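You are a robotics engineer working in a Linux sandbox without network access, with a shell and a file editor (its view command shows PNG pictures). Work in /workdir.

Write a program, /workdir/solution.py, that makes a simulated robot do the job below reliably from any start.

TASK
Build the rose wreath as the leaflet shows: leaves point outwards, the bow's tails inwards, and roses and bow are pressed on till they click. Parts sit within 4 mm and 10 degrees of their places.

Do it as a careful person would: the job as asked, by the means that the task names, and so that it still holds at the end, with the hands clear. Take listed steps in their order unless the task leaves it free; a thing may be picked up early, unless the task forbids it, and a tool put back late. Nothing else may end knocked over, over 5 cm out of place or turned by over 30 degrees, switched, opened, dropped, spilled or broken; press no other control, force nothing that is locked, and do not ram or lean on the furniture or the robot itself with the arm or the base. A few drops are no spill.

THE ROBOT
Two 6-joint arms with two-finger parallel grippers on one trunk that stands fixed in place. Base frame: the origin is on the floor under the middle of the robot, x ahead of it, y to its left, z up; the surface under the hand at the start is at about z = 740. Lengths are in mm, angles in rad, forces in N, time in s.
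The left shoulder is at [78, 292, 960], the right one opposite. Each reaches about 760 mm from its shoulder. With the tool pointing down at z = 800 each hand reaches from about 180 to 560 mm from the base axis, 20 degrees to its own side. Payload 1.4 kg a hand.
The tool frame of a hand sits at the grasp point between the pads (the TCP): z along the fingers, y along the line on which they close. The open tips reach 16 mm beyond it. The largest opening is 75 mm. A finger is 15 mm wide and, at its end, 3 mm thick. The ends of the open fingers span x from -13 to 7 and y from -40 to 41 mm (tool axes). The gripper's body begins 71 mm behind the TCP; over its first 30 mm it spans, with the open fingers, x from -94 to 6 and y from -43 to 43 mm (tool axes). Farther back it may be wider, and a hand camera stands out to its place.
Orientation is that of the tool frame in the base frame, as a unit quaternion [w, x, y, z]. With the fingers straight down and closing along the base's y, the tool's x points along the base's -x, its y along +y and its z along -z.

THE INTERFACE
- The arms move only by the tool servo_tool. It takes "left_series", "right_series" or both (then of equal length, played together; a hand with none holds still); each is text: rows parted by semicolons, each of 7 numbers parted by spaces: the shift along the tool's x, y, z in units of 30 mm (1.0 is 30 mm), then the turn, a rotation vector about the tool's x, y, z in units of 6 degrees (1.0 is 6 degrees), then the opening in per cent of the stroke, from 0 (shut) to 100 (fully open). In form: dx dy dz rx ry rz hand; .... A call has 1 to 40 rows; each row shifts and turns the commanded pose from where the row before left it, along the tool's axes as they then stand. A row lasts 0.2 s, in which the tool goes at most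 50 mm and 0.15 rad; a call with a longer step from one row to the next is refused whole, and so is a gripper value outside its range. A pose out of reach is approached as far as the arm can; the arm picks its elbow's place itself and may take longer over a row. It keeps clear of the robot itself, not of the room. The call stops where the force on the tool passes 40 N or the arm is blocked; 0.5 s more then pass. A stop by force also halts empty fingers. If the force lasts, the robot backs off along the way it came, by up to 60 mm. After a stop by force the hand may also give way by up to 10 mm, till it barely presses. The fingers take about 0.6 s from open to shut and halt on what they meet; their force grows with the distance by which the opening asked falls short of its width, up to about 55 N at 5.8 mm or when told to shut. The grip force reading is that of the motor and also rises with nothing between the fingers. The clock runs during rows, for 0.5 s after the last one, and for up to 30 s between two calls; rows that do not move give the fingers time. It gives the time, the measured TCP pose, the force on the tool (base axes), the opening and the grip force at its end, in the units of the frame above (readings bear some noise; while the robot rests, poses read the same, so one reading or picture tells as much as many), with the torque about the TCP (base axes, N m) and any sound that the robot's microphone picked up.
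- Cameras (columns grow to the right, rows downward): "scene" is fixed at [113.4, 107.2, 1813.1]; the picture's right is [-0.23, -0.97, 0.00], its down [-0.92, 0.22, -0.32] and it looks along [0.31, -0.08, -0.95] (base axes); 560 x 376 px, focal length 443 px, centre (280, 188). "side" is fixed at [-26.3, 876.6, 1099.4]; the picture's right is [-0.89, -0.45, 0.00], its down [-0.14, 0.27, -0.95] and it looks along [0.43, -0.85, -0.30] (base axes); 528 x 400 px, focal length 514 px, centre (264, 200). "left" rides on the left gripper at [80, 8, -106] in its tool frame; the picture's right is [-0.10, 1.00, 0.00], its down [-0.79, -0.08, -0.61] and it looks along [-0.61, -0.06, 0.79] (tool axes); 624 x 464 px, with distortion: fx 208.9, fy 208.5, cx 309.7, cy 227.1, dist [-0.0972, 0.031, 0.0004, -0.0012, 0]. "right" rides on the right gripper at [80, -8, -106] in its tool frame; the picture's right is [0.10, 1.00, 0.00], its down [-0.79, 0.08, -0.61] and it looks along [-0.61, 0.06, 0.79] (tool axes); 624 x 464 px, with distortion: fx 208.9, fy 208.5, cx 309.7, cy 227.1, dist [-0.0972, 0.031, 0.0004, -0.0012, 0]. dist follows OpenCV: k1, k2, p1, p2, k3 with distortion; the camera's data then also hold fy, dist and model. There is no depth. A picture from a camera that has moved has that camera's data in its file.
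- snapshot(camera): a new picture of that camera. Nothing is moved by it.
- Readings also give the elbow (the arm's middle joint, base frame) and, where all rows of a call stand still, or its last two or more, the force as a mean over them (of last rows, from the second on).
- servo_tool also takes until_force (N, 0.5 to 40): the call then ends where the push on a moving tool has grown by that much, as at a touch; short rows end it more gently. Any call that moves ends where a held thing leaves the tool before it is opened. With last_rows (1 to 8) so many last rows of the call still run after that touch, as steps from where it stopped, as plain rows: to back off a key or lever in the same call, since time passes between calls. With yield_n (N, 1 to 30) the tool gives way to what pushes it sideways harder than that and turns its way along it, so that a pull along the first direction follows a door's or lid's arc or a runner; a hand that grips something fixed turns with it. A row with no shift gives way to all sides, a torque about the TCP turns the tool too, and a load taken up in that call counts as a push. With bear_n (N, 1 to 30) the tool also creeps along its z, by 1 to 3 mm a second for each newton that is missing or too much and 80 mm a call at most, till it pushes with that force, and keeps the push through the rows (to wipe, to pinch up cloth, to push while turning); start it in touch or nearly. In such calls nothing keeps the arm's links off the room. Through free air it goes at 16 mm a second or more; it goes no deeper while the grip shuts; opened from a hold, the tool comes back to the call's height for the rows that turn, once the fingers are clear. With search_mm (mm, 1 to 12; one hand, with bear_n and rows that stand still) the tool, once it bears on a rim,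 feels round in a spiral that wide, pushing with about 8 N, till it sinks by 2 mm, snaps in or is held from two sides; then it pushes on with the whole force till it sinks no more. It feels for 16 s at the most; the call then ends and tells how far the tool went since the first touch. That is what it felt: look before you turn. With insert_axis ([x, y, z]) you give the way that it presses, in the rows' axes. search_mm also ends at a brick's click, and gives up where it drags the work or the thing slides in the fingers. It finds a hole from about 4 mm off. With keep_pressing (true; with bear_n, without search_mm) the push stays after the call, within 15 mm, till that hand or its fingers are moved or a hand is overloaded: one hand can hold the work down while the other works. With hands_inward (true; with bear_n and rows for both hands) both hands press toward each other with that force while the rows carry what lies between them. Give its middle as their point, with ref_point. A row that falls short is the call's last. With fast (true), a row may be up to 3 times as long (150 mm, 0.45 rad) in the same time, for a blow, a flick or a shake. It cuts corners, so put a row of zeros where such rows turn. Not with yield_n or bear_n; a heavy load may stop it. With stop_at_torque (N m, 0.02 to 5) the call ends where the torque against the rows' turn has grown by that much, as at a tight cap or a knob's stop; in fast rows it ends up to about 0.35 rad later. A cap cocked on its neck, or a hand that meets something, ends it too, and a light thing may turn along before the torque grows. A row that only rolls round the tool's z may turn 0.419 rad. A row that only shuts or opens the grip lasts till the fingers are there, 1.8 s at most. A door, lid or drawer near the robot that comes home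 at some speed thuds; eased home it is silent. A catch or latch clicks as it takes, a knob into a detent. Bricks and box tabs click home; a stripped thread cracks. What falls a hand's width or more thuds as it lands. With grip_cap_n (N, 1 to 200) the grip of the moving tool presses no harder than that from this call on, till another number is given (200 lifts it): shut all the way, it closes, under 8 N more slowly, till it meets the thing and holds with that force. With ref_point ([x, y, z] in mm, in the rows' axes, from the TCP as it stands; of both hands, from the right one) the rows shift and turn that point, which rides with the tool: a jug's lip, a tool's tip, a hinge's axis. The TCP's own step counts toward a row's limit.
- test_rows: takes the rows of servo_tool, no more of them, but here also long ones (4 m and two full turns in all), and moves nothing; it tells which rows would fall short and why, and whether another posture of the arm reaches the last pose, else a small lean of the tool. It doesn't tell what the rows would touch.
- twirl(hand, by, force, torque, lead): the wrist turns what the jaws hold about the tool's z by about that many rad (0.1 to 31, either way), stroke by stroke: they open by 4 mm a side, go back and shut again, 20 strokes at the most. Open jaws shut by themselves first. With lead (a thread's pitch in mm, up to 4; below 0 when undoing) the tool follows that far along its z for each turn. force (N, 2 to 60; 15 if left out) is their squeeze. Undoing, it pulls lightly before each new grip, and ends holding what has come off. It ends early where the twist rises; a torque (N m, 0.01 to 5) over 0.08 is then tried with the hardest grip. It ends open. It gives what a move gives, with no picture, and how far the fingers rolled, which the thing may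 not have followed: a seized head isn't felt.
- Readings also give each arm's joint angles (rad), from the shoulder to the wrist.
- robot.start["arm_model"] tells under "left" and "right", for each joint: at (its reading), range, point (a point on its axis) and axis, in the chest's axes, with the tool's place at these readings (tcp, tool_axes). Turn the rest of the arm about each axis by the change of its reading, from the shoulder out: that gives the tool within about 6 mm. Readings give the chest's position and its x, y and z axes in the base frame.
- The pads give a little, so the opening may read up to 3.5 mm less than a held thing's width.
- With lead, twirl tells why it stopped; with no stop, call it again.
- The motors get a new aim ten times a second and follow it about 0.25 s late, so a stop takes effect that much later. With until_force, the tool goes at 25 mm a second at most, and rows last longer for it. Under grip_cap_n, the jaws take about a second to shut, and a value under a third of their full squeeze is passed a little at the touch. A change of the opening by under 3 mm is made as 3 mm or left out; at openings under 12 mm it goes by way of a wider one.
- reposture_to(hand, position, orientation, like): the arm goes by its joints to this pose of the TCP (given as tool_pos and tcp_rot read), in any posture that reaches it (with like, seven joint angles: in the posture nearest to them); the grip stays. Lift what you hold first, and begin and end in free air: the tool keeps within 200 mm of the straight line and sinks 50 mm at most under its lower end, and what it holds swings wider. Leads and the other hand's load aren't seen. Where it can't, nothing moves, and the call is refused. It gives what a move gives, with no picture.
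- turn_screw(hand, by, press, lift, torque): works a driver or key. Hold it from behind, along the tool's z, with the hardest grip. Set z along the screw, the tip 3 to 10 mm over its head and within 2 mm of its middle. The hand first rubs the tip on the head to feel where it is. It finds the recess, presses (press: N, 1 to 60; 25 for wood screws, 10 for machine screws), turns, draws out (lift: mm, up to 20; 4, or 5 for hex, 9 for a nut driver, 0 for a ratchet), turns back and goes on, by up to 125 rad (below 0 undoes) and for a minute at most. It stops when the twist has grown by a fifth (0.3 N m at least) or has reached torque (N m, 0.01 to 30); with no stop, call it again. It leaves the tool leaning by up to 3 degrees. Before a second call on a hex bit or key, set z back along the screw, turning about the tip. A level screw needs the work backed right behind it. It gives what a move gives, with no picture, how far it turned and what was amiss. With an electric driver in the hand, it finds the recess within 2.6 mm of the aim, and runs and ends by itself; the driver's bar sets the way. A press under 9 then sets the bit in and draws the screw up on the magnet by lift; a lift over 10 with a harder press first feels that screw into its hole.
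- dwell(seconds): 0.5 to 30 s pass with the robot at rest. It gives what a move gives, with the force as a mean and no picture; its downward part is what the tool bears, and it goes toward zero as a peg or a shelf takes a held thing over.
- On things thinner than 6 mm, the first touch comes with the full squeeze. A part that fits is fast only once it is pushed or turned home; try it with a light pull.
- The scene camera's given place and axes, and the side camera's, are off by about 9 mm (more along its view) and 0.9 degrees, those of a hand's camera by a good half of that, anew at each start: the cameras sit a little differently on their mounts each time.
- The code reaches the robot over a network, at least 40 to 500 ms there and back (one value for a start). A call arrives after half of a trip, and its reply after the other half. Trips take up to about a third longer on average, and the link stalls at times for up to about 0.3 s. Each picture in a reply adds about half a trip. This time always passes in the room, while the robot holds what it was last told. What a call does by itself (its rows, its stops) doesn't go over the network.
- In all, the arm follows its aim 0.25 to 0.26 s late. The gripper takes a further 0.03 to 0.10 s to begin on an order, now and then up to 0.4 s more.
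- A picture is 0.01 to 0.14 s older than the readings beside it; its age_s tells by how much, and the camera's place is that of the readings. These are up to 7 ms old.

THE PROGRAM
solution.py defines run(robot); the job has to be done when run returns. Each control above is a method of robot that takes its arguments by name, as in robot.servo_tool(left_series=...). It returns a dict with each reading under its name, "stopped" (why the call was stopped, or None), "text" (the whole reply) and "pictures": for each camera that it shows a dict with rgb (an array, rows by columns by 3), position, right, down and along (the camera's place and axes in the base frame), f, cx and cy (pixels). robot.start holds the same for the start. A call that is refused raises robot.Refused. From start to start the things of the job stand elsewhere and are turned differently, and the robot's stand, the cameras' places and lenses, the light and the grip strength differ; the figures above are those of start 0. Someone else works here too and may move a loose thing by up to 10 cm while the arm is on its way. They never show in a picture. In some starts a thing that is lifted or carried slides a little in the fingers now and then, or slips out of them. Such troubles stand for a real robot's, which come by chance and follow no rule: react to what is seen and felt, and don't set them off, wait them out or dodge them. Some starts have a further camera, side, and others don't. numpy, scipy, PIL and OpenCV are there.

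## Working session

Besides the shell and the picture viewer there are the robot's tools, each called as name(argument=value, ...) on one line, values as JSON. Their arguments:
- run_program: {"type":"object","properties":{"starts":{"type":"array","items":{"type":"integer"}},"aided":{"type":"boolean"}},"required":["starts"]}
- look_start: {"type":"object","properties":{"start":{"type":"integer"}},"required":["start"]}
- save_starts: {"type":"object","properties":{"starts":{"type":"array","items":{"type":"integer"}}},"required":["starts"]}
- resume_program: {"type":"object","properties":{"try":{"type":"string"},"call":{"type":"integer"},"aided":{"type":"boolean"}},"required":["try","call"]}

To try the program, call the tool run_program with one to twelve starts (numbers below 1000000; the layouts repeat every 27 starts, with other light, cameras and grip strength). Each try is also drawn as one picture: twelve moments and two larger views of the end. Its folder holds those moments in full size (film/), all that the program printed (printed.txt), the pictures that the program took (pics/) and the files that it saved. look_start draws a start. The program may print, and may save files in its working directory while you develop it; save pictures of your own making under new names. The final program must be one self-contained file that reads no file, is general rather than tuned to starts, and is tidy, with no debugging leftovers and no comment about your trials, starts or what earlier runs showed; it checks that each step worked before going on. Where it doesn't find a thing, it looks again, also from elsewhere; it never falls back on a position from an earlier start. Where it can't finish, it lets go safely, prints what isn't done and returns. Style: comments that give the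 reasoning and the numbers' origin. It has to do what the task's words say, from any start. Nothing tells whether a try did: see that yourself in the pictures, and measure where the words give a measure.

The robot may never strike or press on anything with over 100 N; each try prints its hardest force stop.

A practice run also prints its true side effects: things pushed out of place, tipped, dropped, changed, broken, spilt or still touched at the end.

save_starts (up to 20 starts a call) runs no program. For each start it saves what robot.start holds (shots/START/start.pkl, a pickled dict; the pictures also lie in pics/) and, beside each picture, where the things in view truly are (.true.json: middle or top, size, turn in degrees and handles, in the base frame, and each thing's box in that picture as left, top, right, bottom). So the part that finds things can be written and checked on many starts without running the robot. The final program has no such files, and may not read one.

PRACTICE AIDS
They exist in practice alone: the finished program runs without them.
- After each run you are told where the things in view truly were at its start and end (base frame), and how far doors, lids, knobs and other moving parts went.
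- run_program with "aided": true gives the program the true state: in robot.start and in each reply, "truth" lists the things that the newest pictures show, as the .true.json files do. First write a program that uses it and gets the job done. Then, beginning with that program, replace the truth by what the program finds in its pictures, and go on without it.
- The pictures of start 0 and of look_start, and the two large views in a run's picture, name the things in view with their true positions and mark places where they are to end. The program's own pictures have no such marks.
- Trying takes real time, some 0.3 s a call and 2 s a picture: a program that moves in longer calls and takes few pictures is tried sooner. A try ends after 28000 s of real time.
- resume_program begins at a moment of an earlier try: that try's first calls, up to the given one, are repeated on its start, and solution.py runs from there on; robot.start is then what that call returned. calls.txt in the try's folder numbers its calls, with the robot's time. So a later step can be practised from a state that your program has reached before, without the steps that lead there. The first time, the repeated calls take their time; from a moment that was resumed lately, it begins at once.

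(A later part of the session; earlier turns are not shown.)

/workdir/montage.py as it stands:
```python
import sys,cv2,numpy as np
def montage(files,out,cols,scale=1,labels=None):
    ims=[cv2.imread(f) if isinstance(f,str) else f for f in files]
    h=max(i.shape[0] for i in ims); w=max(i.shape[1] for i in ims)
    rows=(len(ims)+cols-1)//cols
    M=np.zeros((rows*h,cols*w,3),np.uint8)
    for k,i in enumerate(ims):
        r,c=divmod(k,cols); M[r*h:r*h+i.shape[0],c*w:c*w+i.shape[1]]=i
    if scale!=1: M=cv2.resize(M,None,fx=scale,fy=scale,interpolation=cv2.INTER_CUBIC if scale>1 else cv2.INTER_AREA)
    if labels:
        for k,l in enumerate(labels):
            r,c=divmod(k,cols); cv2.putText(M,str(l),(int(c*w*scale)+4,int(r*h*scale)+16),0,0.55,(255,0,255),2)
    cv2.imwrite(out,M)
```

run_program(starts=[2040,2067,2094,2029,2037,2038,2031,2044,2032,2030,2035,2048], aided=true)

```text
start 2040: the program ran to its end; ended at 2340 s after 1068 calls; force stops 0; side effects: none; picture: runs/068_start2040/film.png
truly, at the start (base frame, mm): looped wreath arc middle [500.0, 90.0, 751.0], turned 66.0 degrees; plain wreath arc middle [313.0, 167.0, 751.0], turned -75.0 degrees; plain wreath arc middle [384.0, 347.0, 765.0], turned -95.0 degrees; plain wreath arc middle [317.0, 354.0, 765.0], turned -95.0 degrees; leaf sprig middle [576.0, -296.0, 742.0], turned -89.0 degrees; leaf sprig middle [427.0, -160.0, 759.0], turned 0.0 degrees; leaf sprig middle [396.0, 53.0, 742.0], turned 7.0 degrees; leaf sprig middle [209.0, -139.0, 742.0], turned -178.0 degrees; leaf sprig middle [562.0, -35.0, 742.0], turned 49.0 degrees; wreath rose middle [414.0, -78.0, 770.0], turned -69.0 degrees; wreath rose middle [360.0, -343.0, 756.0], turned -178.0 degrees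; wreath rose middle [383.0, -217.0, 770.0], turned 82.0 degrees; wreath rose middle [257.0, -310.0, 756.0], turned 13.0 degrees; wreath rose middle [282.0, 44.0, 756.0], turned 90.0 degrees; wreath rose middle [298.0, -225.0, 770.0], turned 171.0 degrees; satin bow middle [468.0, 212.0, 762.0], turned 82.0 degrees
truly, at the end (base frame, mm): looped wreath arc middle [426.0, 75.0, 751.0], turned -91.0 degrees; plain wreath arc middle [342.0, 145.0, 751.0], turned 0.0 degrees; plain wreath arc middle [271.0, 77.0, 751.0], turned 89.0 degrees; plain wreath arc middle [338.0, 6.0, 751.0], turned 180.0 degrees; leaf sprig middle [436.0, 25.0, 759.0], turned -29.0 degrees; leaf sprig middle [437.0, 127.0, 759.0], turned 27.0 degrees; leaf sprig middle [341.0, 185.0, 759.0], turned 90.0 degrees; leaf sprig middle [231.0, 77.0, 759.0], turned 179.0 degrees; leaf sprig middle [339.0, -33.0, 759.0], turned -90.0 degrees; wreath rose middle [372.0, 150.0, 770.0], turned -50.0 degrees; wreath rose middle [308.0, 2.0, 770.0], turned 45.0 degrees; wreath rose middle [267.0, 107.0, 770.0], turned 41.0 degrees; wreath rose middle [266.0, 45.0, 770.0], turned -132.0 degrees; wreath rose middle [310.0, 149.0, 770.0], turned -127.0 degrees; wreath rose middle [371.0, 2.0, 770.0], turned -110.0 degrees; satin bow middle [402.0, 76.0, 769.0], turned -91.0 degrees
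The wreath is built.
BAD arc2 3.6/0 z+0 (1)

start 2067: the program ran to its end; ended at 2827 s after 1299 calls; force stops 0; side effects: none; picture: runs/068_start2067/film.png
truly, at the start (base frame, mm): looped wreath arc middle [500.0, 90.0, 751.0], turned 66.0 degrees; plain wreath arc middle [313.0, 167.0, 751.0], turned -75.0 degrees; plain wreath arc middle [384.0, 347.0, 765.0], turned -95.0 degrees; plain wreath arc middle [317.0, 354.0, 765.0], turned -95.0 degrees; leaf sprig middle [576.0, -295.0, 742.0], turned -89.0 degrees; leaf sprig middle [427.0, -160.0, 759.0], turned 0.0 degrees; leaf sprig middle [396.0, 53.0, 742.0], turned 7.0 degrees; leaf sprig middle [209.0, -138.0, 742.0], turned -178.0 degrees; leaf sprig middle [563.0, -35.0, 742.0], turned 49.0 degrees; wreath rose middle [414.0, -78.0, 770.0], turned -69.0 degrees; wreath rose middle [360.0, -343.0, 756.0], turned -178.0 degrees; wreath rose middle [383.0, -217.0, 770.0], turned 82.0 degrees; wreath rose middle [257.0, -310.0, 756.0], turned 13.0 degrees; wreath rose middle [282.0, 44.0, 756.0], turned 90.0 degrees; wreath rose middle [298.0, -225.0, 770.0], turned 171.0 degrees; satin bow middle [468.0, 213.0, 762.0], turned 82.0 degrees
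truly, at the end (base frame, mm): looped wreath arc middle [431.0, 92.0, 751.0], turned -86.0 degrees; plain wreath arc middle [342.0, 158.0, 751.0], turned 3.0 degrees; plain wreath arc middle [276.0, 85.0, 751.0], turned 94.0 degrees; plain wreath arc middle [348.0, 18.0, 751.0], turned -177.0 degrees; leaf sprig middle [444.0, 43.0, 759.0], turned -24.0 degrees; leaf sprig middle [338.0, 197.0, 759.0], turned 93.0 degrees; leaf sprig middle [437.0, 145.0, 759.0], turned 32.0 degrees; leaf sprig middle [351.0, -21.0, 759.0], turned -87.0 degrees; leaf sprig middle [236.0, 82.0, 759.0], turned -176.0 degrees; wreath rose middle [371.0, 164.0, 770.0], turned -155.0 degrees; wreath rose middle [318.0, 12.0, 770.0], turned 39.0 degrees; wreath rose middle [270.0, 115.0, 770.0], turned 58.0 degrees; wreath rose middle [381.0, 16.0, 770.0], turned -59.0 degrees; wreath rose middle [309.0, 160.0, 770.0], turned -176.0 degrees; wreath rose middle [274.0, 53.0, 770.0], turned 24.0 degrees; satin bow middle [406.0, 92.0, 769.0], turned -86.0 degrees
Setback: the leaf may have been moved
Setback: the leaf was not gripped well
The wreath is built.
GOOD 1.9 mm 1 deg

start 2094: the program ran to its end; ended at 2298 s after 1159 calls; force stops 0; side effects: none; picture: runs/068_start2094/film.png
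truly, at the start (base frame, mm): looped wreath arc middle [500.0, 90.0, 751.0], turned 66.0 degrees; plain wreath arc middle [313.0, 167.0, 751.0], turned -75.0 degrees; plain wreath arc middle [384.0, 347.0, 765.0], turned -95.0 degrees; plain wreath arc middle [317.0, 354.0, 765.0], turned -95.0 degrees; leaf sprig middle [576.0, -296.0, 742.0], turned -89.0 degrees; leaf sprig middle [427.0, -160.0, 759.0], turned 0.0 degrees; leaf sprig middle [396.0, 53.0, 742.0], turned 7.0 degrees; leaf sprig middle [209.0, -139.0, 742.0], turned -178.0 degrees; leaf sprig middle [562.0, -35.0, 742.0], turned 49.0 degrees; wreath rose middle [414.0, -78.0, 770.0], turned -69.0 degrees; wreath rose middle [360.0, -343.0, 756.0], turned -178.0 degrees; wreath rose middle [383.0, -217.0, 770.0], turned 82.0 degrees; wreath rose middle [257.0, -310.0, 756.0], turned 13.0 degrees; wreath rose middle [282.0, 44.0, 756.0], turned 90.0 degrees; wreath rose middle [298.0, -225.0, 770.0], turned 171.0 degrees; satin bow middle [468.0, 212.0, 762.0], turned 82.0 degrees
truly, at the end (base frame, mm): looped wreath arc middle [432.0, 91.0, 751.0], turned -85.0 degrees; plain wreath arc middle [342.0, 154.0, 751.0], turned 5.0 degrees; plain wreath arc middle [277.0, 81.0, 751.0], turned 94.0 degrees; plain wreath arc middle [349.0, 15.0, 751.0], turned -176.0 degrees; leaf sprig middle [446.0, 42.0, 759.0], turned -23.0 degrees; leaf sprig middle [337.0, 194.0, 759.0], turned 95.0 degrees; leaf sprig middle [438.0, 144.0, 759.0], turned 33.0 degrees; leaf sprig middle [354.0, -24.0, 759.0], turned -86.0 degrees; leaf sprig middle [237.0, 76.0, 759.0], turned -176.0 degrees; wreath rose middle [372.0, 161.0, 770.0], turned -15.0 degrees; wreath rose middle [270.0, 110.0, 770.0], turned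 9.0 degrees; wreath rose middle [320.0, 9.0, 770.0], turned -60.0 degrees; wreath rose middle [382.0, 13.0, 770.0], turned 130.0 degrees; wreath rose middle [309.0, 156.0, 770.0], turned -81.0 degrees; wreath rose middle [275.0, 48.0, 770.0], turned -148.0 degrees; satin bow middle [407.0, 90.0, 769.0], turned -85.0 degrees
Setback: the leaf was not gripped well
The wreath is built.
GOOD 1.5 mm 1 deg

start 2029: the program ran to its end; ended at 2755 s after 1337 calls; force stops 0; side effects: none; picture: runs/068_start2029/film.png
truly, at the start (base frame, mm): looped wreath arc middle [667.0, 16.0, 751.0], turned -39.0 degrees; plain wreath arc middle [656.0, 368.0, 763.0], turned -77.0 degrees; plain wreath arc middle [559.0, 295.0, 765.0], turned -82.0 degrees; plain wreath arc middle [492.0, 286.0, 765.0], turned -82.0 degrees; leaf sprig middle [488.0, 48.0, 742.0], turned -40.0 degrees; leaf sprig middle [577.0, -310.0, 759.0], turned 0.0 degrees; leaf sprig middle [738.0, -127.0, 742.0], turned -41.0 degrees; leaf sprig middle [520.0, -491.0, 742.0], turned 99.0 degrees; leaf sprig middle [601.0, -123.0, 742.0], turned 117.0 degrees; wreath rose middle [723.0, -438.0, 756.0], turned -149.0 degrees; wreath rose middle [379.0, -382.0, 756.0], turned 110.0 degrees; wreath rose middle [502.0, -310.0, 770.0], turned -90.0 degrees; wreath rose middle [497.0, -221.0, 770.0], turned -116.0 degrees; wreath rose middle [486.0, -111.0, 756.0], turned -132.0 degrees; wreath rose middle [359.0, -187.0, 756.0], turned 6.0 degrees; satin bow middle [529.0, 152.0, 759.0], turned -61.0 degrees
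truly, at the end (base frame, mm): looped wreath arc middle [520.0, -49.0, 751.0], turned -92.0 degrees; plain wreath arc middle [431.0, -115.0, 751.0], turned 178.0 degrees; plain wreath arc middle [438.0, 24.0, 751.0], turned -2.0 degrees; plain wreath arc middle [365.0, -42.0, 751.0], turned 88.0 degrees; leaf sprig middle [529.0, -99.0, 759.0], turned -30.0 degrees; leaf sprig middle [437.0, 64.0, 759.0], turned 88.0 degrees; leaf sprig middle [532.0, 3.0, 759.0], turned 26.0 degrees; leaf sprig middle [431.0, -155.0, 759.0], turned -92.0 degrees; leaf sprig middle [326.0, -42.0, 759.0], turned 178.0 degrees; wreath rose middle [401.0, -118.0, 770.0], turned 179.0 degrees; wreath rose middle [362.0, -12.0, 770.0], turned 129.0 degrees; wreath rose middle [468.0, 28.0, 770.0], turned 8.0 degrees; wreath rose middle [463.0, -120.0, 770.0], turned -18.0 degrees; wreath rose middle [405.0, 29.0, 770.0], turned -176.0 degrees; wreath rose middle [360.0, -75.0, 770.0], turned 158.0 degrees; satin bow middle [495.0, -47.0, 769.0], turned -92.0 degrees
Setback: stopped in row 4 (left hand): the held thing left the tool; the commanded pose is now the measured one
Setback: the plain arc is not where it was
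Setback: the leaf was not gripped well
The wreath is built.
GOOD 1.7 mm 0 deg

start 2037: the program ran to its end; ended at 2511 s after 1474 calls; force stops 0; side effects: none; picture: runs/068_start2037/film.png
truly, at the start (base frame, mm): looped wreath arc middle [617.0, -67.0, 751.0], turned 125.0 degrees; plain wreath arc middle [600.0, 117.0, 751.0], turned -175.0 degrees; plain wreath arc middle [546.0, 271.0, 765.0], turned -102.0 degrees; plain wreath arc middle [480.0, 285.0, 765.0], turned -102.0 degrees; leaf sprig middle [482.0, -10.0, 742.0], turned -19.0 degrees; leaf sprig middle [577.0, -310.0, 759.0], turned 0.0 degrees; leaf sprig middle [610.0, -471.0, 742.0], turned 176.0 degrees; leaf sprig middle [429.0, -102.0, 742.0], turned -17.0 degrees; leaf sprig middle [388.0, -516.0, 742.0], turned -118.0 degrees; wreath rose middle [468.0, -482.0, 756.0], turned -101.0 degrees; wreath rose middle [367.0, -258.0, 756.0], turned 119.0 degrees; wreath rose middle [502.0, -310.0, 770.0], turned -90.0 degrees; wreath rose middle [545.0, -460.0, 756.0], turned 172.0 degrees; wreath rose middle [730.0, -249.0, 756.0], turned -156.0 degrees; wreath rose middle [691.0, -396.0, 756.0], turned 93.0 degrees; satin bow middle [437.0, 146.0, 754.0], turned -50.0 degrees
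truly, at the end (base frame, mm): looped wreath arc middle [356.0, 93.0, 751.0], turned 61.0 degrees; plain wreath arc middle [493.0, 17.0, 751.0], turned -118.0 degrees; plain wreath arc middle [466.0, 111.0, 751.0], turned -28.0 degrees; plain wreath arc middle [397.0, -10.0, 751.0], turned 152.0 degrees; leaf sprig middle [528.0, 0.0, 759.0], turned -28.0 degrees; leaf sprig middle [483.0, 147.0, 759.0], turned 62.0 degrees; leaf sprig middle [380.0, -45.0, 759.0], turned -118.0 degrees; leaf sprig middle [371.0, 142.0, 759.0], turned 123.0 degrees; leaf sprig middle [322.0, 52.0, 759.0], turned 179.0 degrees; wreath rose middle [369.0, 1.0, 770.0], turned 138.0 degrees; wreath rose middle [494.0, 101.0, 770.0], turned 49.0 degrees; wreath rose middle [482.0, -11.0, 770.0], turned 178.0 degrees; wreath rose middle [424.0, -29.0, 770.0], turned -129.0 degrees; wreath rose middle [439.0, 130.0, 770.0], turned -153.0 degrees; wreath rose middle [511.0, 44.0, 770.0], turned -179.0 degrees; satin bow middle [377.0, 80.0, 769.0], turned 62.0 degrees
Setback: the white rose does not click on
The wreath is built.
GOOD 2.6 mm 1 deg

start 2038: the program ran to its end; ended at 2116 s after 1122 calls; force stops 0; side effects: none; picture: runs/068_start2038/film.png
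truly, at the start (base frame, mm): looped wreath arc middle [686.0, -23.0, 751.0], turned -119.0 degrees; plain wreath arc middle [670.0, 271.0, 760.0], turned -99.0 degrees; plain wreath arc middle [556.0, 251.0, 765.0], turned -85.0 degrees; plain wreath arc middle [488.0, 245.0, 765.0], turned -85.0 degrees; leaf sprig middle [395.0, -339.0, 749.0], turned -8.0 degrees; leaf sprig middle [577.0, -260.0, 759.0], turned 0.0 degrees; leaf sprig middle [631.0, -452.0, 742.0], turned 11.0 degrees; leaf sprig middle [492.0, -41.0, 742.0], turned 109.0 degrees; leaf sprig middle [573.0, -71.0, 742.0], turned -91.0 degrees; wreath rose middle [441.0, -404.0, 756.0], turned -63.0 degrees; wreath rose middle [642.0, -233.0, 770.0], turned -8.0 degrees; wreath rose middle [496.0, -216.0, 770.0], turned 52.0 degrees; wreath rose middle [513.0, -444.0, 756.0], turned -166.0 degrees; wreath rose middle [380.0, -10.0, 756.0], turned -44.0 degrees; wreath rose middle [535.0, -357.0, 770.0], turned 105.0 degrees; satin bow middle [536.0, 94.0, 754.0], turned 73.0 degrees
truly, at the end (base frame, mm): looped wreath arc middle [521.0, -2.0, 751.0], turned -72.0 degrees; plain wreath arc middle [459.0, -94.0, 751.0], turned -162.0 degrees; plain wreath arc middle [418.0, 40.0, 751.0], turned 18.0 degrees; plain wreath arc middle [372.0, -47.0, 751.0], turned 108.0 degrees; leaf sprig middle [546.0, -46.0, 759.0], turned -10.0 degrees; leaf sprig middle [514.0, 51.0, 759.0], turned 46.0 degrees; leaf sprig middle [404.0, 77.0, 759.0], turned 108.0 degrees; leaf sprig middle [472.0, -131.0, 759.0], turned -72.0 degrees; leaf sprig middle [335.0, -61.0, 759.0], turned -162.0 degrees; wreath rose middle [432.0, -107.0, 770.0], turned 32.0 degrees; wreath rose middle [445.0, 53.0, 770.0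], turned -30.0 degrees; wreath rose middle [359.0, -20.0, 770.0], turned -161.0 degrees; wreath rose middle [386.0, 34.0, 770.0], turned 148.0 degrees; wreath rose middle [491.0, -88.0, 770.0], turned -102.0 degrees; wreath rose middle [379.0, -80.0, 770.0], turned 132.0 degrees; satin bow middle [497.0, -8.0, 769.0], turned -72.0 degrees
Setback: the leaf was not gripped well
Setback: the white rose is not where it was
The wreath is built.
GOOD 1.1 mm 0 deg

start 2031: the program ran to its end; ended at 2518 s after 1269 calls; force stops 0; side effects: none; picture: runs/068_start2031/film.png
truly, at the start (base frame, mm): looped wreath arc middle [634.0, 131.0, 751.0], turned -122.0 degrees; plain wreath arc middle [374.0, 240.0, 751.0], turned -7.0 degrees; plain wreath arc middle [512.0, 431.0, 765.0], turned -106.0 degrees; plain wreath arc middle [446.0, 449.0, 765.0], turned -106.0 degrees; leaf sprig middle [492.0, -19.0, 742.0], turned 12.0 degrees; leaf sprig middle [527.0, -160.0, 759.0], turned 0.0 degrees; leaf sprig middle [347.0, -5.0, 742.0], turned 40.0 degrees; leaf sprig middle [672.0, -20.0, 742.0], turned 39.0 degrees; leaf sprig middle [408.0, -365.0, 742.0], turned -106.0 degrees; wreath rose middle [329.0, 111.0, 756.0], turned -63.0 degrees; wreath rose middle [455.0, -230.0, 770.0], turned -26.0 degrees; wreath rose middle [452.0, -160.0, 770.0], turned -90.0 degrees; wreath rose middle [317.0, -149.0, 756.0], turned -137.0 degrees; wreath rose middle [521.0, -243.0, 770.0], turned 177.0 degrees; wreath rose middle [482.0, 44.0, 756.0], turned 27.0 degrees; satin bow middle [345.0, 529.0, 756.0], turned 70.0 degrees
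truly, at the end (base frame, mm): looped wreath arc middle [277.0, 110.0, 751.0], turned 93.0 degrees; plain wreath arc middle [433.0, 115.0, 751.0], turned -87.0 degrees; plain wreath arc middle [361.0, 182.0, 751.0], turned 2.0 degrees; plain wreath arc middle [365.0, 43.0, 751.0], turned -177.0 degrees; leaf sprig middle [369.0, 3.0, 759.0], turned -87.0 degrees; leaf sprig middle [264.0, 160.0, 759.0], turned 155.0 degrees; leaf sprig middle [358.0, 222.0, 759.0], turned 92.0 degrees; leaf sprig middle [269.0, 57.0, 759.0], turned -149.0 degrees; leaf sprig middle [473.0, 119.0, 759.0], turned 3.0 degrees; wreath rose middle [391.0, 188.0, 770.0], turned -81.0 degrees; wreath rose middle [336.0, 37.0, 770.0], turned -141.0 degrees; wreath rose middle [439.0, 85.0, 770.0], turned -3.0 degrees; wreath rose middle [328.0, 185.0, 770.0], turned -95.0 degrees; wreath rose middle [398.0, 40.0, 770.0], turned 124.0 degrees; wreath rose middle [436.0, 148.0, 770.0], turned -105.0 degrees; satin bow middle [301.0, 110.0, 769.0], turned 94.0 degrees
The wreath is built.
GOOD 1.3 mm 1 deg

start 2044: the program ran to its end; ended at 2299 s after 1153 calls; force stops 0; side effects: none; picture: runs/068_start2044/film.png
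truly, at the start (base frame, mm): looped wreath arc middle [586.0, -6.0, 751.0], turned -99.0 degrees; plain wreath arc middle [584.0, 383.0, 762.0], turned 87.0 degrees; plain wreath arc middle [476.0, 337.0, 765.0], turned -88.0 degrees; plain wreath arc middle [408.0, 335.0, 765.0], turned -88.0 degrees; leaf sprig middle [537.0, 134.0, 742.0], turned 4.0 degrees; leaf sprig middle [477.0, -260.0, 759.0], turned 0.0 degrees; leaf sprig middle [412.0, -462.0, 742.0], turned -172.0 degrees; leaf sprig middle [649.0, -362.0, 742.0], turned -91.0 degrees; leaf sprig middle [545.0, -437.0, 742.0], turned 137.0 degrees; wreath rose middle [628.0, -162.0, 756.0], turned -115.0 degrees; wreath rose middle [276.0, -309.0, 756.0], turned -153.0 degrees; wreath rose middle [402.0, -260.0, 770.0], turned -90.0 degrees; wreath rose middle [375.0, 46.0, 756.0], turned -178.0 degrees; wreath rose middle [393.0, -112.0, 756.0], turned 45.0 degrees; wreath rose middle [323.0, -76.0, 756.0], turned -174.0 degrees; satin bow middle [294.0, 408.0, 757.0], turned 67.0 degrees
truly, at the end (base frame, mm): looped wreath arc middle [431.0, -20.0, 751.0], turned -93.0 degrees; plain wreath arc middle [350.0, 54.0, 751.0], turned -2.0 degrees; plain wreath arc middle [341.0, -85.0, 751.0], turned 178.0 degrees; plain wreath arc middle [276.0, -12.0, 751.0], turned 88.0 degrees; leaf sprig middle [444.0, 32.0, 759.0], turned 25.0 degrees; leaf sprig middle [350.0, 93.0, 759.0], turned 88.0 degrees; leaf sprig middle [236.0, -12.0, 759.0], turned 178.0 degrees; leaf sprig middle [439.0, -71.0, 759.0], turned -31.0 degrees; leaf sprig middle [340.0, -125.0, 759.0], turned -92.0 degrees; wreath rose middle [311.0, -88.0, 770.0], turned -101.0 degrees; wreath rose middle [273.0, 18.0, 770.0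], turned 41.0 degrees; wreath rose middle [380.0, 57.0, 770.0], turned -94.0 degrees; wreath rose middle [373.0, -91.0, 770.0], turned 60.0 degrees; wreath rose middle [270.0, -45.0, 770.0], turned -60.0 degrees; wreath rose middle [318.0, 59.0, 770.0], turned -133.0 degrees; satin bow middle [407.0, -18.0, 769.0], turned -92.0 degrees
Setback: the leaf was not gripped well
The wreath is built.
GOOD 3.0 mm 1 deg

start 2032: the program ran to its end; ended at 2263 s after 1226 calls; force stops 0; side effects: none; picture: runs/068_start2032/film.png
truly, at the start (base frame, mm): looped wreath arc middle [593.0, 39.0, 751.0], turned -86.0 degrees; plain wreath arc middle [649.0, 253.0, 762.0], turned 59.0 degrees; plain wreath arc middle [536.0, 359.0, 765.0], turned -91.0 degrees; plain wreath arc middle [468.0, 360.0, 765.0], turned -91.0 degrees; leaf sprig middle [366.0, -46.0, 742.0], turned 6.0 degrees; leaf sprig middle [529.0, -219.0, 759.0], turned 2.0 degrees; leaf sprig middle [311.0, -328.0, 742.0], turned -80.0 degrees; leaf sprig middle [631.0, -110.0, 742.0], turned -38.0 degrees; leaf sprig middle [626.0, -188.0, 742.0], turned -63.0 degrees; wreath rose middle [496.0, 2.0, 756.0], turned -16.0 degrees; wreath rose middle [591.0, -346.0, 760.0], turned -8.0 degrees; wreath rose middle [454.0, -221.0, 770.0], turned -88.0 degrees; wreath rose middle [320.0, -188.0, 756.0], turned -122.0 degrees; wreath rose middle [435.0, -390.0, 756.0], turned -103.0 degrees; wreath rose middle [418.0, 45.0, 756.0], turned -109.0 degrees; satin bow middle [323.0, 120.0, 754.0], turned 1.0 degrees
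truly, at the end (base frame, mm): looped wreath arc middle [469.0, 40.0, 751.0], turned -92.0 degrees; plain wreath arc middle [378.0, -25.0, 751.0], turned 177.0 degrees; plain wreath arc middle [386.0, 115.0, 751.0], turned -3.0 degrees; plain wreath arc middle [313.0, 50.0, 751.0], turned 88.0 degrees; leaf sprig middle [378.0, -64.0, 759.0], turned -93.0 degrees; leaf sprig middle [386.0, 155.0, 759.0], turned 87.0 degrees; leaf sprig middle [477.0, -11.0, 759.0], turned -30.0 degrees; leaf sprig middle [274.0, 50.0, 759.0], turned 178.0 degrees; leaf sprig middle [481.0, 92.0, 759.0], turned 26.0 degrees; wreath rose middle [416.0, 118.0, 770.0], turned -62.0 degrees; wreath rose middle [310.0, 80.0, 770.0], turned 107.0 degrees; wreath rose middle [348.0, -27.0, 770.0], turned 120.0 degrees; wreath rose middle [354.0, 121.0, 770.0], turned -135.0 degrees; wreath rose middle [411.0, -30.0, 770.0], turned 8.0 degrees; wreath rose middle [308.0, 17.0, 770.0], turned -74.0 degrees; satin bow middle [444.0, 42.0, 769.0], turned -92.0 degrees
Setback: the leaf may have been moved
Setback: the leaf has slipped out
Setback: the leaf may have been moved
The wreath is built.
GOOD 2.0 mm 1 deg

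start 2030: the program ran to its end; ended at 2100 s after 1103 calls; force stops 0; side effects: none; picture: runs/068_start2030/film.png
truly, at the start (base frame, mm): looped wreath arc middle [561.0, 70.0, 751.0], turned 78.0 degrees; plain wreath arc middle [588.0, 358.0, 758.0], turned -112.0 degrees; plain wreath arc middle [466.0, 374.0, 765.0], turned -106.0 degrees; plain wreath arc middle [400.0, 393.0, 765.0], turned -106.0 degrees; leaf sprig middle [294.0, 4.0, 742.0], turned 113.0 degrees; leaf sprig middle [477.0, -210.0, 759.0], turned 0.0 degrees; leaf sprig middle [577.0, -237.0, 742.0], turned -73.0 degrees; leaf sprig middle [558.0, -134.0, 749.0], turned 150.0 degrees; leaf sprig middle [681.0, -336.0, 742.0], turned 55.0 degrees; wreath rose middle [275.0, -107.0, 756.0], turned 115.0 degrees; wreath rose middle [327.0, -233.0, 770.0], turned 68.0 degrees; wreath rose middle [383.0, -152.0, 770.0], turned 85.0 degrees; wreath rose middle [385.0, -369.0, 756.0], turned 24.0 degrees; wreath rose middle [456.0, -369.0, 756.0], turned -30.0 degrees; wreath rose middle [394.0, -16.0, 756.0], turned 28.0 degrees; satin bow middle [395.0, 133.0, 754.0], turned 129.0 degrees
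truly, at the end (base frame, mm): looped wreath arc middle [306.0, 102.0, 751.0], turned 31.0 degrees; plain wreath arc middle [288.0, -6.0, 751.0], turned 121.0 degrees; plain wreath arc middle [383.0, -32.0, 751.0], turned -149.0 degrees; plain wreath arc middle [409.0, 63.0, 751.0], turned -59.0 degrees; leaf sprig middle [256.0, 84.0, 759.0], turned 149.0 degrees; leaf sprig middle [443.0, 84.0, 759.0], turned 31.0 degrees; leaf sprig middle [344.0, 137.0, 759.0], turned 93.0 degrees; leaf sprig middle [255.0, -28.0, 759.0], turned -149.0 degrees; leaf sprig middle [405.0, -65.0, 759.0], turned -59.0 degrees; wreath rose middle [428.0, 39.0, 770.0], turned -151.0 degrees; wreath rose middle [360.0, -50.0, 770.0], turned 118.0 degrees; wreath rose middle [270.0, 17.0, 770.0], turned 24.0 degrees; wreath rose middle [413.0, -18.0, 770.0], turned -26.0 degrees; wreath rose middle [302.0, -36.0, 770.0], turned -176.0 degrees; wreath rose middle [396.0, 93.0, 770.0], turned -43.0 degrees; satin bow middle [318.0, 81.0, 769.0], turned 32.0 degrees
Setback: the bow may have been moved
Setback: the bow is not where it was
Setback: the leaf may have been moved
The wreath is built.
GOOD 2.1 mm 1 deg

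start 2035: the program ran to its end; ended at 2561 s after 1328 calls; force stops 0; side effects: none; picture: runs/068_start2035/film.png
truly, at the start (base frame, mm): looped wreath arc middle [533.0, 77.0, 751.0], turned -139.0 degrees; plain wreath arc middle [465.0, 343.0, 765.0], turned -87.0 degrees; plain wreath arc middle [397.0, 339.0, 765.0], turned -87.0 degrees; plain wreath arc middle [330.0, 336.0, 765.0], turned -87.0 degrees; leaf sprig middle [354.0, -381.0, 742.0], turned 138.0 degrees; leaf sprig middle [427.0, -210.0, 759.0], turned 0.0 degrees; leaf sprig middle [218.0, -169.0, 750.0], turned -9.0 degrees; leaf sprig middle [578.0, -122.0, 742.0], turned -54.0 degrees; leaf sprig middle [227.0, -258.0, 750.0], turned 64.0 degrees; wreath rose middle [273.0, -25.0, 756.0], turned 63.0 degrees; wreath rose middle [204.0, -85.0, 756.0], turned -3.0 degrees; wreath rose middle [329.0, -216.0, 770.0], turned 93.0 degrees; wreath rose middle [572.0, -275.0, 756.0], turned 48.0 degrees; wreath rose middle [381.0, -71.0, 756.0], turned 129.0 degrees; wreath rose middle [483.0, -63.0, 756.0], turned 45.0 degrees; satin bow middle [535.0, 220.0, 754.0], turned 140.0 degrees
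truly, at the end (base frame, mm): looped wreath arc middle [426.0, 48.0, 751.0], turned -86.0 degrees; plain wreath arc middle [338.0, 114.0, 751.0], turned 3.0 degrees; plain wreath arc middle [343.0, -25.0, 751.0], turned -177.0 degrees; plain wreath arc middle [271.0, 42.0, 751.0], turned 93.0 degrees; leaf sprig middle [231.0, 39.0, 759.0], turned -177.0 degrees; leaf sprig middle [440.0, -1.0, 759.0], turned -24.0 degrees; leaf sprig middle [335.0, 154.0, 759.0], turned 93.0 degrees; leaf sprig middle [433.0, 101.0, 759.0], turned 32.0 degrees; leaf sprig middle [346.0, -65.0, 759.0], turned -87.0 degrees; wreath rose middle [265.0, 72.0, 770.0], turned 180.0 degrees; wreath rose middle [368.0, 120.0, 770.0], turned -113.0 degrees; wreath rose middle [313.0, -31.0, 770.0], turned 164.0 degrees; wreath rose middle [268.0, 10.0, 770.0], turned 75.0 degrees; wreath rose middle [376.0, -28.0, 770.0], turned 21.0 degrees; wreath rose middle [305.0, 117.0, 770.0], turned -56.0 degrees; satin bow middle [402.0, 48.0, 769.0], turned -87.0 degrees
The wreath is built.
GOOD 2.7 mm 1 deg

start 2048: the program ran to its end; ended at 2346 s after 1317 calls; force stops 0; side effects: none; picture: runs/068_start2048/film.png
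truly, at the start (base frame, mm): looped wreath arc middle [528.0, 30.0, 751.0], turned 61.0 degrees; plain wreath arc middle [608.0, 262.0, 751.0], turned -77.0 degrees; plain wreath arc middle [435.0, 350.0, 765.0], turned -94.0 degrees; plain wreath arc middle [367.0, 355.0, 765.0], turned -94.0 degrees; leaf sprig middle [606.0, -304.0, 742.0], turned -73.0 degrees; leaf sprig middle [477.0, -210.0, 759.0], turned 0.0 degrees; leaf sprig middle [357.0, -401.0, 742.0], turned 160.0 degrees; leaf sprig middle [594.0, -376.0, 742.0], turned -162.0 degrees; leaf sprig middle [462.0, -385.0, 742.0], turned -15.0 degrees; wreath rose middle [380.0, 179.0, 756.0], turned 157.0 degrees; wreath rose middle [272.0, -303.0, 756.0], turned -70.0 degrees; wreath rose middle [398.0, -223.0, 770.0], turned -131.0 degrees; wreath rose middle [305.0, -162.0, 770.0], turned 161.0 degrees; wreath rose middle [305.0, 38.0, 756.0], turned -68.0 degrees; wreath rose middle [378.0, -49.0, 756.0], turned 73.0 degrees; satin bow middle [283.0, 134.0, 754.0], turned 46.0 degrees
truly, at the end (base frame, mm): looped wreath arc middle [362.0, 120.0, 751.0], turned -15.0 degrees; plain wreath arc middle [272.0, 57.0, 751.0], turned 75.0 degrees; plain wreath arc middle [406.0, 17.0, 751.0], turned -105.0 degrees; plain wreath arc middle [319.0, -30.0, 751.0], turned 164.0 degrees; leaf sprig middle [313.0, 144.0, 759.0], turned 103.0 degrees; leaf sprig middle [444.0, 8.0, 759.0], turned -15.0 degrees; leaf sprig middle [309.0, -68.0, 759.0], turned -106.0 degrees; leaf sprig middle [233.0, 66.0, 759.0], turned 165.0 degrees; leaf sprig middle [413.0, 117.0, 759.0], turned 47.0 degrees; wreath rose middle [402.0, -13.0, 770.0], turned -2.0 degrees; wreath rose middle [289.0, -26.0, 770.0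], turned 42.0 degrees; wreath rose middle [276.0, 87.0, 770.0], turned -176.0 degrees; wreath rose middle [260.0, 26.0, 770.0], turned 130.0 degrees; wreath rose middle [349.0, -43.0, 770.0], turned -165.0 degrees; wreath rose middle [418.0, 47.0, 770.0], turned 163.0 degrees; satin bow middle [354.0, 97.0, 769.0], turned -15.0 degrees
Setback: stopped in row 1 (left hand): the held thing left the tool; the commanded pose is now the measured one
Setback: the leaf was not gripped well
Setback: the white rose is not where it was
The wreath is built.
GOOD 1.3 mm 1 deg
```

```bash
cd /workdir; export OMP_NUM_THREADS=1; for d in runs/068*; do echo -n "$d "; grep -E "ASIDE|VERDICT|slid " $d/log.txt | sed -E 's/  +/ /g' | cut -c1-70 | tr '\n' ';'; echo; done; cat vd.py; grep -n "def verdict" -A32 exps/dev.py; grep -n "def shear" -A8 exps/dev.py; for d in runs/068*; do grep -B9 "SETBACK the leaf was not gripped\|SETBACK the leaf has slipped" $d/log.txt | grep -E "FETCH|plan|miss|width|held|SETB|drawn" | sed -E 's/  +/ /g' | cut -c1-120 | sed "s/^/${d#runs/068_start} /"; done
```

```text
runs/068_start2029 1335 ASIDE -0.9 true by leaves -0.2 by yaw -1.0;1337 VERDICT GOOD 1.7 mm 0 deg;
runs/068_start2030 1101 ASIDE -0.2 true by leaves 0.6 by yaw 0.4;1103 VERDICT GOOD 2.1 mm 1 deg;
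runs/068_start2031 1267 ASIDE 0.3 true by leaves -0.0 by yaw 0.6;1269 VERDICT GOOD 1.3 mm 1 deg;
runs/068_start2032 1224 ASIDE 1.0 true by leaves 1.3 by yaw 1.9;1226 VERDICT GOOD 2.0 mm 1 deg;
runs/068_start2035 1242 ASIDE -1.8 true by leaves -1.5 by yaw -2.5;1258 slid 1.7596206939068844 41.4 [ 0.4 2.5 -0.1];1286 ASIDE 1.5 true by leaves 3.0 by yaw 3.2;1298 slid -1.5144473447056457 41.6 [-0.3 -1.3 -0.4];1326 ASIDE 1.3 true by leaves 2.0 by yaw 2.2;1328 VERDICT GOOD 2.7 mm 1 deg;
runs/068_start2037 1426 ASIDE 2.9 true by leaves 4.0 by yaw 4.2;1447 slid -2.9167094933772013 41.9 [-0.5 -3.6 0.1];1472 ASIDE -0.8 true by leaves -1.4 by yaw -2.5;1474 VERDICT GOOD 2.6 mm 1 deg;
runs/068_start2038 1120 ASIDE 0.8 true by leaves 1.3 by yaw 0.6;1122 VERDICT GOOD 1.1 mm 0 deg;
runs/068_start2040 1066 ASIDE -1.0 true by leaves -2.1 by yaw -3.3;1068 VERDICT BAD arc2 3.6/0 z+0 (1);
runs/068_start2044 1151 ASIDE -1.3 true by leaves -2.1 by yaw -2.7;1153 VERDICT GOOD 3.0 mm 1 deg;
runs/068_start2048 1315 ASIDE -1.2 true by leaves -0.2 by yaw 0.1;1317 VERDICT GOOD 1.3 mm 1 deg;
runs/068_start2067 1297 ASIDE 0.6 true by leaves 1.0 by yaw 1.2;1299 VERDICT GOOD 1.9 mm 1 deg;
runs/068_start2094 1157 ASIDE -0.6 true by leaves -0.4 by yaw 0.9;1159 VERDICT GOOD 1.5 mm 1 deg;
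# vd.py: lines "start | looped | plain x3 | leaves x5 | roses x6 | bow" (z values checked by eye)
import sys,re
from lib import *
exec(open('/workdir/exps/dev.py').read())
for line in sys.stdin:
    if not line.strip(): continue
    s,*cols=line.split('|'); t=[]
    for (name,z),col in zip((('looped',751),('plain',751),('leaf',759),('rose',770),('bow',769)),cols):
        for item in col.split(';'):
            v=[float(x) for x in item.split()]; t.append((name,[v[0],v[1],z],v[2] if len(v)>2 else 0))
    print(s,verdict(t))
57:def verdict(things):
58-    """dev: judge the true end state; things = (name, centre, yaw)"""
59-    get=lambda n:[(np.array(c,float),y) for m,c,y in things if n in m]
60-    lo,pl,le,ro,bo=get('looped'),get('plain'),get('leaf'),get('rose'),get('bow'); bad=[]
61-    if [len(x) for x in (lo,pl,le,ro,bo)]!=[1,3,5,6,1]: return 'counts %s'%[len(x) for x in (lo,pl,le,ro,bo)]
62-    h=lo[0][1]+90; c=lo[0][0][:2]-polar(86.7,h,-1.3); worst=[0,0]
63-    arcs={0:(c,h)}
64-    def near(name,items,p,z,yaw):
65-        q,y=min(items,key=lambda i:np.linalg.norm(i[0][:2]-p)); d=np.linalg.norm(q-np.r_[p,z]); a=0 if yaw is None else abs(wrap((y-yaw)*DEG))/DEG
66-        worst[0]=max(worst[0],d); worst[1]=max(worst[1],a)
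67-        if d>3.5 or a>8 or abs(q[2]-z)>1.1: bad.append('%s %.1f/%.0f z%+.0f'%(name,d,a,q[2]-z))
68-        return q,y
69-    for k in (1,2,3):
70-        q,y=near('arc%d'%k,pl,c+polar(69.8,h+90*k,-1.3),751,h+90*k-90); arcs[k]=(q[:2]-polar(69.8,y+90,-1.3),y+90)
71-    for k,a in ((0,-28.2),(0,28.2),(1,0),(2,0),(3,0)): near('leaf%d'%k,le,arcs[k][0]+polar(109.2,arcs[k][1]+a),759,arcs[k][1]+a)
72-    for k in (1,2,3):
73-        for a in (-23.1,23.1): near('rose%d'%k,ro,arcs[k][0]+polar(80,arcs[k][1]+a),770,None)
74-    near('bow',bo,c+polar(62,h),769,h-90)
75-    return ('BAD '+', '.join(bad[:5])+' (%d)'%len(bad)) if bad else 'GOOD %.1f mm %.0f deg'%tuple(worst)
76-FORCED=[]
77-def shear(robot):
78-    """dev: the true sideways offset of the last arc, from the looped arc's two leaves"""
79-    try:
80-        robot.snapshot(camera='scene'); get=lambda n:[np.array(t['centre'][:2],float) for t in robot.truth if n in t['name']]
81-        lo=get('looped')[0]; near=lambda n,k,s=1:sorted(get(n),key=lambda p:s*np.linalg.norm(p-lo))[:k]
82-        a,b=near('leaf s',2); y=unit(a-b); far=near('plain',1,-1)[0]
83-        y*=np.sign(np.cross(np.r_[lo-far,0],np.r_[y,0])[2]); yaw=[t['yaw'] for t in robot.truth if 'looped' in t['name']][0]
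84-        return 'true by leaves %.1f by yaw %.1f'%((far-lo)@y-2.6,(far-lo)@polar(1,yaw+180)-2.6)
85-    except Exception as e: return repr(e)
86-def judge(b):
87-    if ROBOT.truth:
88-        ROBOT.snapshot(camera='scene'); v=verdict([(t['name'],t['centre'],t['yaw']) for t in ROBOT.truth if re.search('arc|leaf s|wreath rose|bow',t['name'])]); say('VERDICT',v); print(v)
77:def shear(robot):
78-    """dev: the true sideways offset of the last arc, from the looped arc's two leaves"""
79-    try:
80-        robot.snapshot(camera='scene'); get=lambda n:[np.array(t['centre'][:2],float) for t in robot.truth if n in t['name']]
81-        lo=get('looped')[0]; near=lambda n,k,s=1:sorted(get(n),key=lambda p:s*np.linalg.norm(p-lo))[:k]
82-        a,b=near('leaf s',2); y=unit(a-b); far=near('plain',1,-1)[0]
83-        y*=np.sign(np.cross(np.r_[lo-far,0],np.r_[y,0])[2]); yaw=[t['yaw'] for t in robot.truth if 'looped' in t['name']][0]
84-        return 'true by leaves %.1f by yaw %.1f'%((far-lo)@y-2.6,(far-lo)@polar(1,yaw+180)-2.6)
85-    except Exception as e: return repr(e)
2029  650 FETCH leaf [ 596.8 -121.6 742.1] tilt 32
2029  655 plan 9.4 right grip 0 cost 2.6 lean 11 room 0.15 at [ 594.9 -121.5 741.2]
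2029  660 miss [-0.6 -1. -0.5] [0.6 0. 0.5]
2029  661 width 2.5 37.2
2029  664 SETBACK the leaf was not gripped well
2032  509 plan 6.5 right grip 0 cost 0.6 lean 43 room 0.20 at [ 653.5 -160.1 741.1]
2032  512 SETBACK the leaf may have been moved
2032  512 FETCH leaf [ 653.5 -160.1 741.1] tilt 32
2032  517 plan 6.4 right grip 0 cost 0.6 lean 42 room 0.21 at [ 652.5 -160.3 740.4]
2032  529 miss [-0.5 0.5 -0.9] [ 0.5 -0. 0.9]
2032  530 !! ['stopped in row 5 (right hand): the held thing left the tool; the commanded pose is now the measured one']
2032  530 SETBACK the leaf has slipped out
2038  535 FETCH leaf [ 392.1 -344.4 749.1] tilt 18
2038  540 plan 1.2 right grip 0 cost 0.6 lean 12 room 0.77 at [ 390. -343.9 748.8]
2038  545 miss [ 0.2 0.3 -1.4] [-0.2 -0. 1.4]
2038  546 width 0.0 37.2
2038  548 SETBACK the leaf was not gripped well
2044  424 FETCH leaf [ 609. -340.1 741.4] tilt 34
2044  429 plan 4.4 right grip 0 cost 2.6 lean 16 room 0.10 at [ 621. -339. 742.]
2044  441 miss [-0.9 -0.6 0.4] [ 0.9 0. -0.4]
2044  442 width 2.0 37.2
2044  445 SETBACK the leaf was not gripped well
2048  597 miss [-1.1 7. -5.2] [ 1.2 -0. 5.1]
2048  599 SETBACK the leaf was not gripped well
2067  481 plan 8.5 left grip 0 cost 2.6 lean 42 room 0.29 at [ 225.7 -149.5 741.4]
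2067  500 miss [ 0.3 0.5 -1.8] [-0.3 -0. 1.8]
2067  501 width 2.1 37.2
2067  504 SETBACK the leaf was not gripped well
2094  527 FETCH leaf [ 232. -163.3 742. ] tilt 33
2094  534 plan 8.3 left grip 0 cost 2.6 lean 41 room 0.17 at [ 225.1 -161.6 741.4]
2094  545 miss [1.1 0.2 0.8] [-1.1 -0. -0.8]
2094  546 width 0.0 37.2
2094  549 SETBACK the leaf was not gripped well
```

```bash
cd /workdir && for r in 2040 2067 2094; do echo == $r; awk '/FETCH leaf \[ *2[0-4][0-9]/{p=1} /FETCH/&&!/FETCH leaf \[ *2[0-4][0-9]/{p=0} p' runs/068_start$r/log.txt | grep -E "FETCH|plan|miss|width|held|SETB|push|BRING|blocker|stroke|before" | sed -E 's/  +/ /g' | cut -c1-140; done
```

```text
== 2040
 404 FETCH leaf [ 211.5 -138.8 741.4] tilt 34
 409 blocker None
 409 plan 6.9 right grip 1 cost 2.1 lean 19 room 0.74 at [ 211.4 -137.8 742.3]
 412 before [-0.5 0.2 0.4] [206.] [224.] 0.81
 414 miss [ 0.4 -0.9 0.9] [-0.4 0. -0.9]
 415 width 6.0 6.9
 417 held 0 [-2.3 -0.8 -1.5 -2. -2.2 0.8] [193.] [209.]
 417 BRING 5.0 seat None [358.7 56.8 762.3] lean 21 room 0.35
== 2067
 415 FETCH leaf [ 211.4 -138. 741.1] tilt 34
 420 blocker None
 420 push 4.1 instead of inf right [ 180.9 -141.8 743.7] [ 30.9 -16.4 0. ] [-0.4 0.1 -0.9]
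 428 before [-0.8 0.8 0.3] [197.] [235.] 0.80
 430 stroke [ 1. -10.8 8.5 -6.4 12.2 -2.9] [ 0.3 0.6 -0.6]
 432 stroke [-0.6 -6.9 8.4 -9.4 12.9 -3.6] [-1. 1.2 1.5]
 434 stroke [ -4.4 -3. 4.4 -17.9 19.5 -8. ] [-5.8 0. 2. ]
 437 FETCH leaf [ 222.7 -143.4 741. ] tilt 34
 442 blocker None
 442 push 5.2 instead of inf left [ 193.2 -162.2 743.7] [ 27.8 -11.3 0. ] [-0.3 -0.3 -0.9]
 450 before [-0. -0.1 -0.1] [187.] [247.] 0.81
 454 stroke [ 5.7 1. 0.8 -2.9 -0.9 2.7] [ 0.2 -0.5 0.3]
 456 stroke [ 5. 4.3 -6.2 2.8 -2.1 0.4] [-2. 0. 0.4]
 458 stroke [ 2.1 8.2 -12.9 -1.6 7.5 -3.2] [-6.8 0.8 2.3]
 461 FETCH leaf [ 231.6 -149.4 741. ] tilt 34
 469 blocker None
 469 plan 8.2 left grip 0 cost 2.2 lean 42 room 0.29 at [ 226. -149.5 740.8]
 474 before [-0.2 0.7 -0.2] [23.] [130.] 0.07
 474 SETBACK the leaf may have been moved
 474 FETCH leaf [ 226. -149.5 740.8] tilt 33
 481 blocker None
 481 plan 8.5 left grip 0 cost 2.6 lean 42 room 0.29 at [ 225.7 -149.5 741.4]
 486 before [-0.2 0.9 -0.7] [46.] [146.] 0.13
 500 miss [ 0.3 0.5 -1.8] [-0.3 -0. 1.8]
 501 width 2.1 37.2
 504 SETBACK the leaf was not gripped well
 660 FETCH leaf [ 225.7 -149.5 741.4] tilt 33
 671 blocker None
 671 plan 8.6 right grip 4 cost 2.0 lean 27 room 0.73 at [ 221.8 -149. 748.6]
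 675 before [-0.3 0.8 0.3] [69.] [211.] 0.17
 677 miss [ 0. -0.6 -0.7] [-0. 0. 0.7]
 678 width 2.7 3.0
 680 held 29 [-1.1 -1. -0.1 -1.7 2.1 -1.1] [7.] [92.]
 680 BRING 6.4 seat None [399.3 297.3 777.6] lean 57 room 0.27
== 2094
 481 FETCH leaf [ 211.8 -138. 741.8] tilt 34
 486 blocker None
 486 push 5.6 instead of inf right [ 178.8 -112.3 743. ] [ 22.4 -26.9 0. ] [-0.4 0.1 -0.9]
 494 before [-1. -0.9 0.4] [207.] [242.] 0.82
 501 stroke [ 2.7 -0.1 2. -2.8 3. 0.4] [0.3 0.8 0.7]
 503 stroke [ 1.3 -2.5 5. -10.4 4.5 -0.7] [-1.9 0.3 0.8]
 505 stroke [ -1.9 -2.3 3.9 -14.2 12.1 -7.7] [-3.8 1.4 1.2]
 508 FETCH leaf [ 219.2 -150. 741.3] tilt 33
 513 blocker None
 513 push 4.6 instead of 10.6 right [ 187.5 -162.6 743.7] [ 44.4 -32.5 0. ] [-0.4 0.2 -0.9]
 521 before [0.5 1. 0.3] [166.] [214.] 0.87
 523 stroke [ 6.9 -6.8 6.6 -6.5 -1.1 4.9] [-0.2 -0.7 -0.5]
 525 stroke [ 0.7 -2.3 2.5 -9.6 3.1 -3.9] [-4.6 1.1 1.8]
 527 FETCH leaf [ 232. -163.3 742. ] tilt 33
 534 blocker None
 534 plan 8.3 left grip 0 cost 2.6 lean 41 room 0.17 at [ 225.1 -161.6 741.4]
 538 before [-0.2 0.6 0.1] [27.] [131.] 0.07
 545 miss [1.1 0.2 0.8] [-1.1 -0. -0.8]
 546 width 0.0 37.2
 549 SETBACK the leaf was not gripped well
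 549 FETCH leaf [ 225.1 -161.6 741.4] tilt 34
 558 blocker None
 558 plan 10.0 right grip 3 cost 2.6 lean 28 room 0.54 at [ 227.1 -176.2 749.3]
 561 before [-0.4 0.3 -0.1] [81.] [184.] 0.21
 565 miss [-0.4 -0.7 -1.1] [0.4 0. 1.1]
 566 width 2.2 3.0
 568 held 29 [-5.4 1.4 0.6 3.1 12.5 -1.2] [11.] [108.]
 568 BRING 6.3 seat None [363.4 278.3 780.7] lean 57 room 0.41
```

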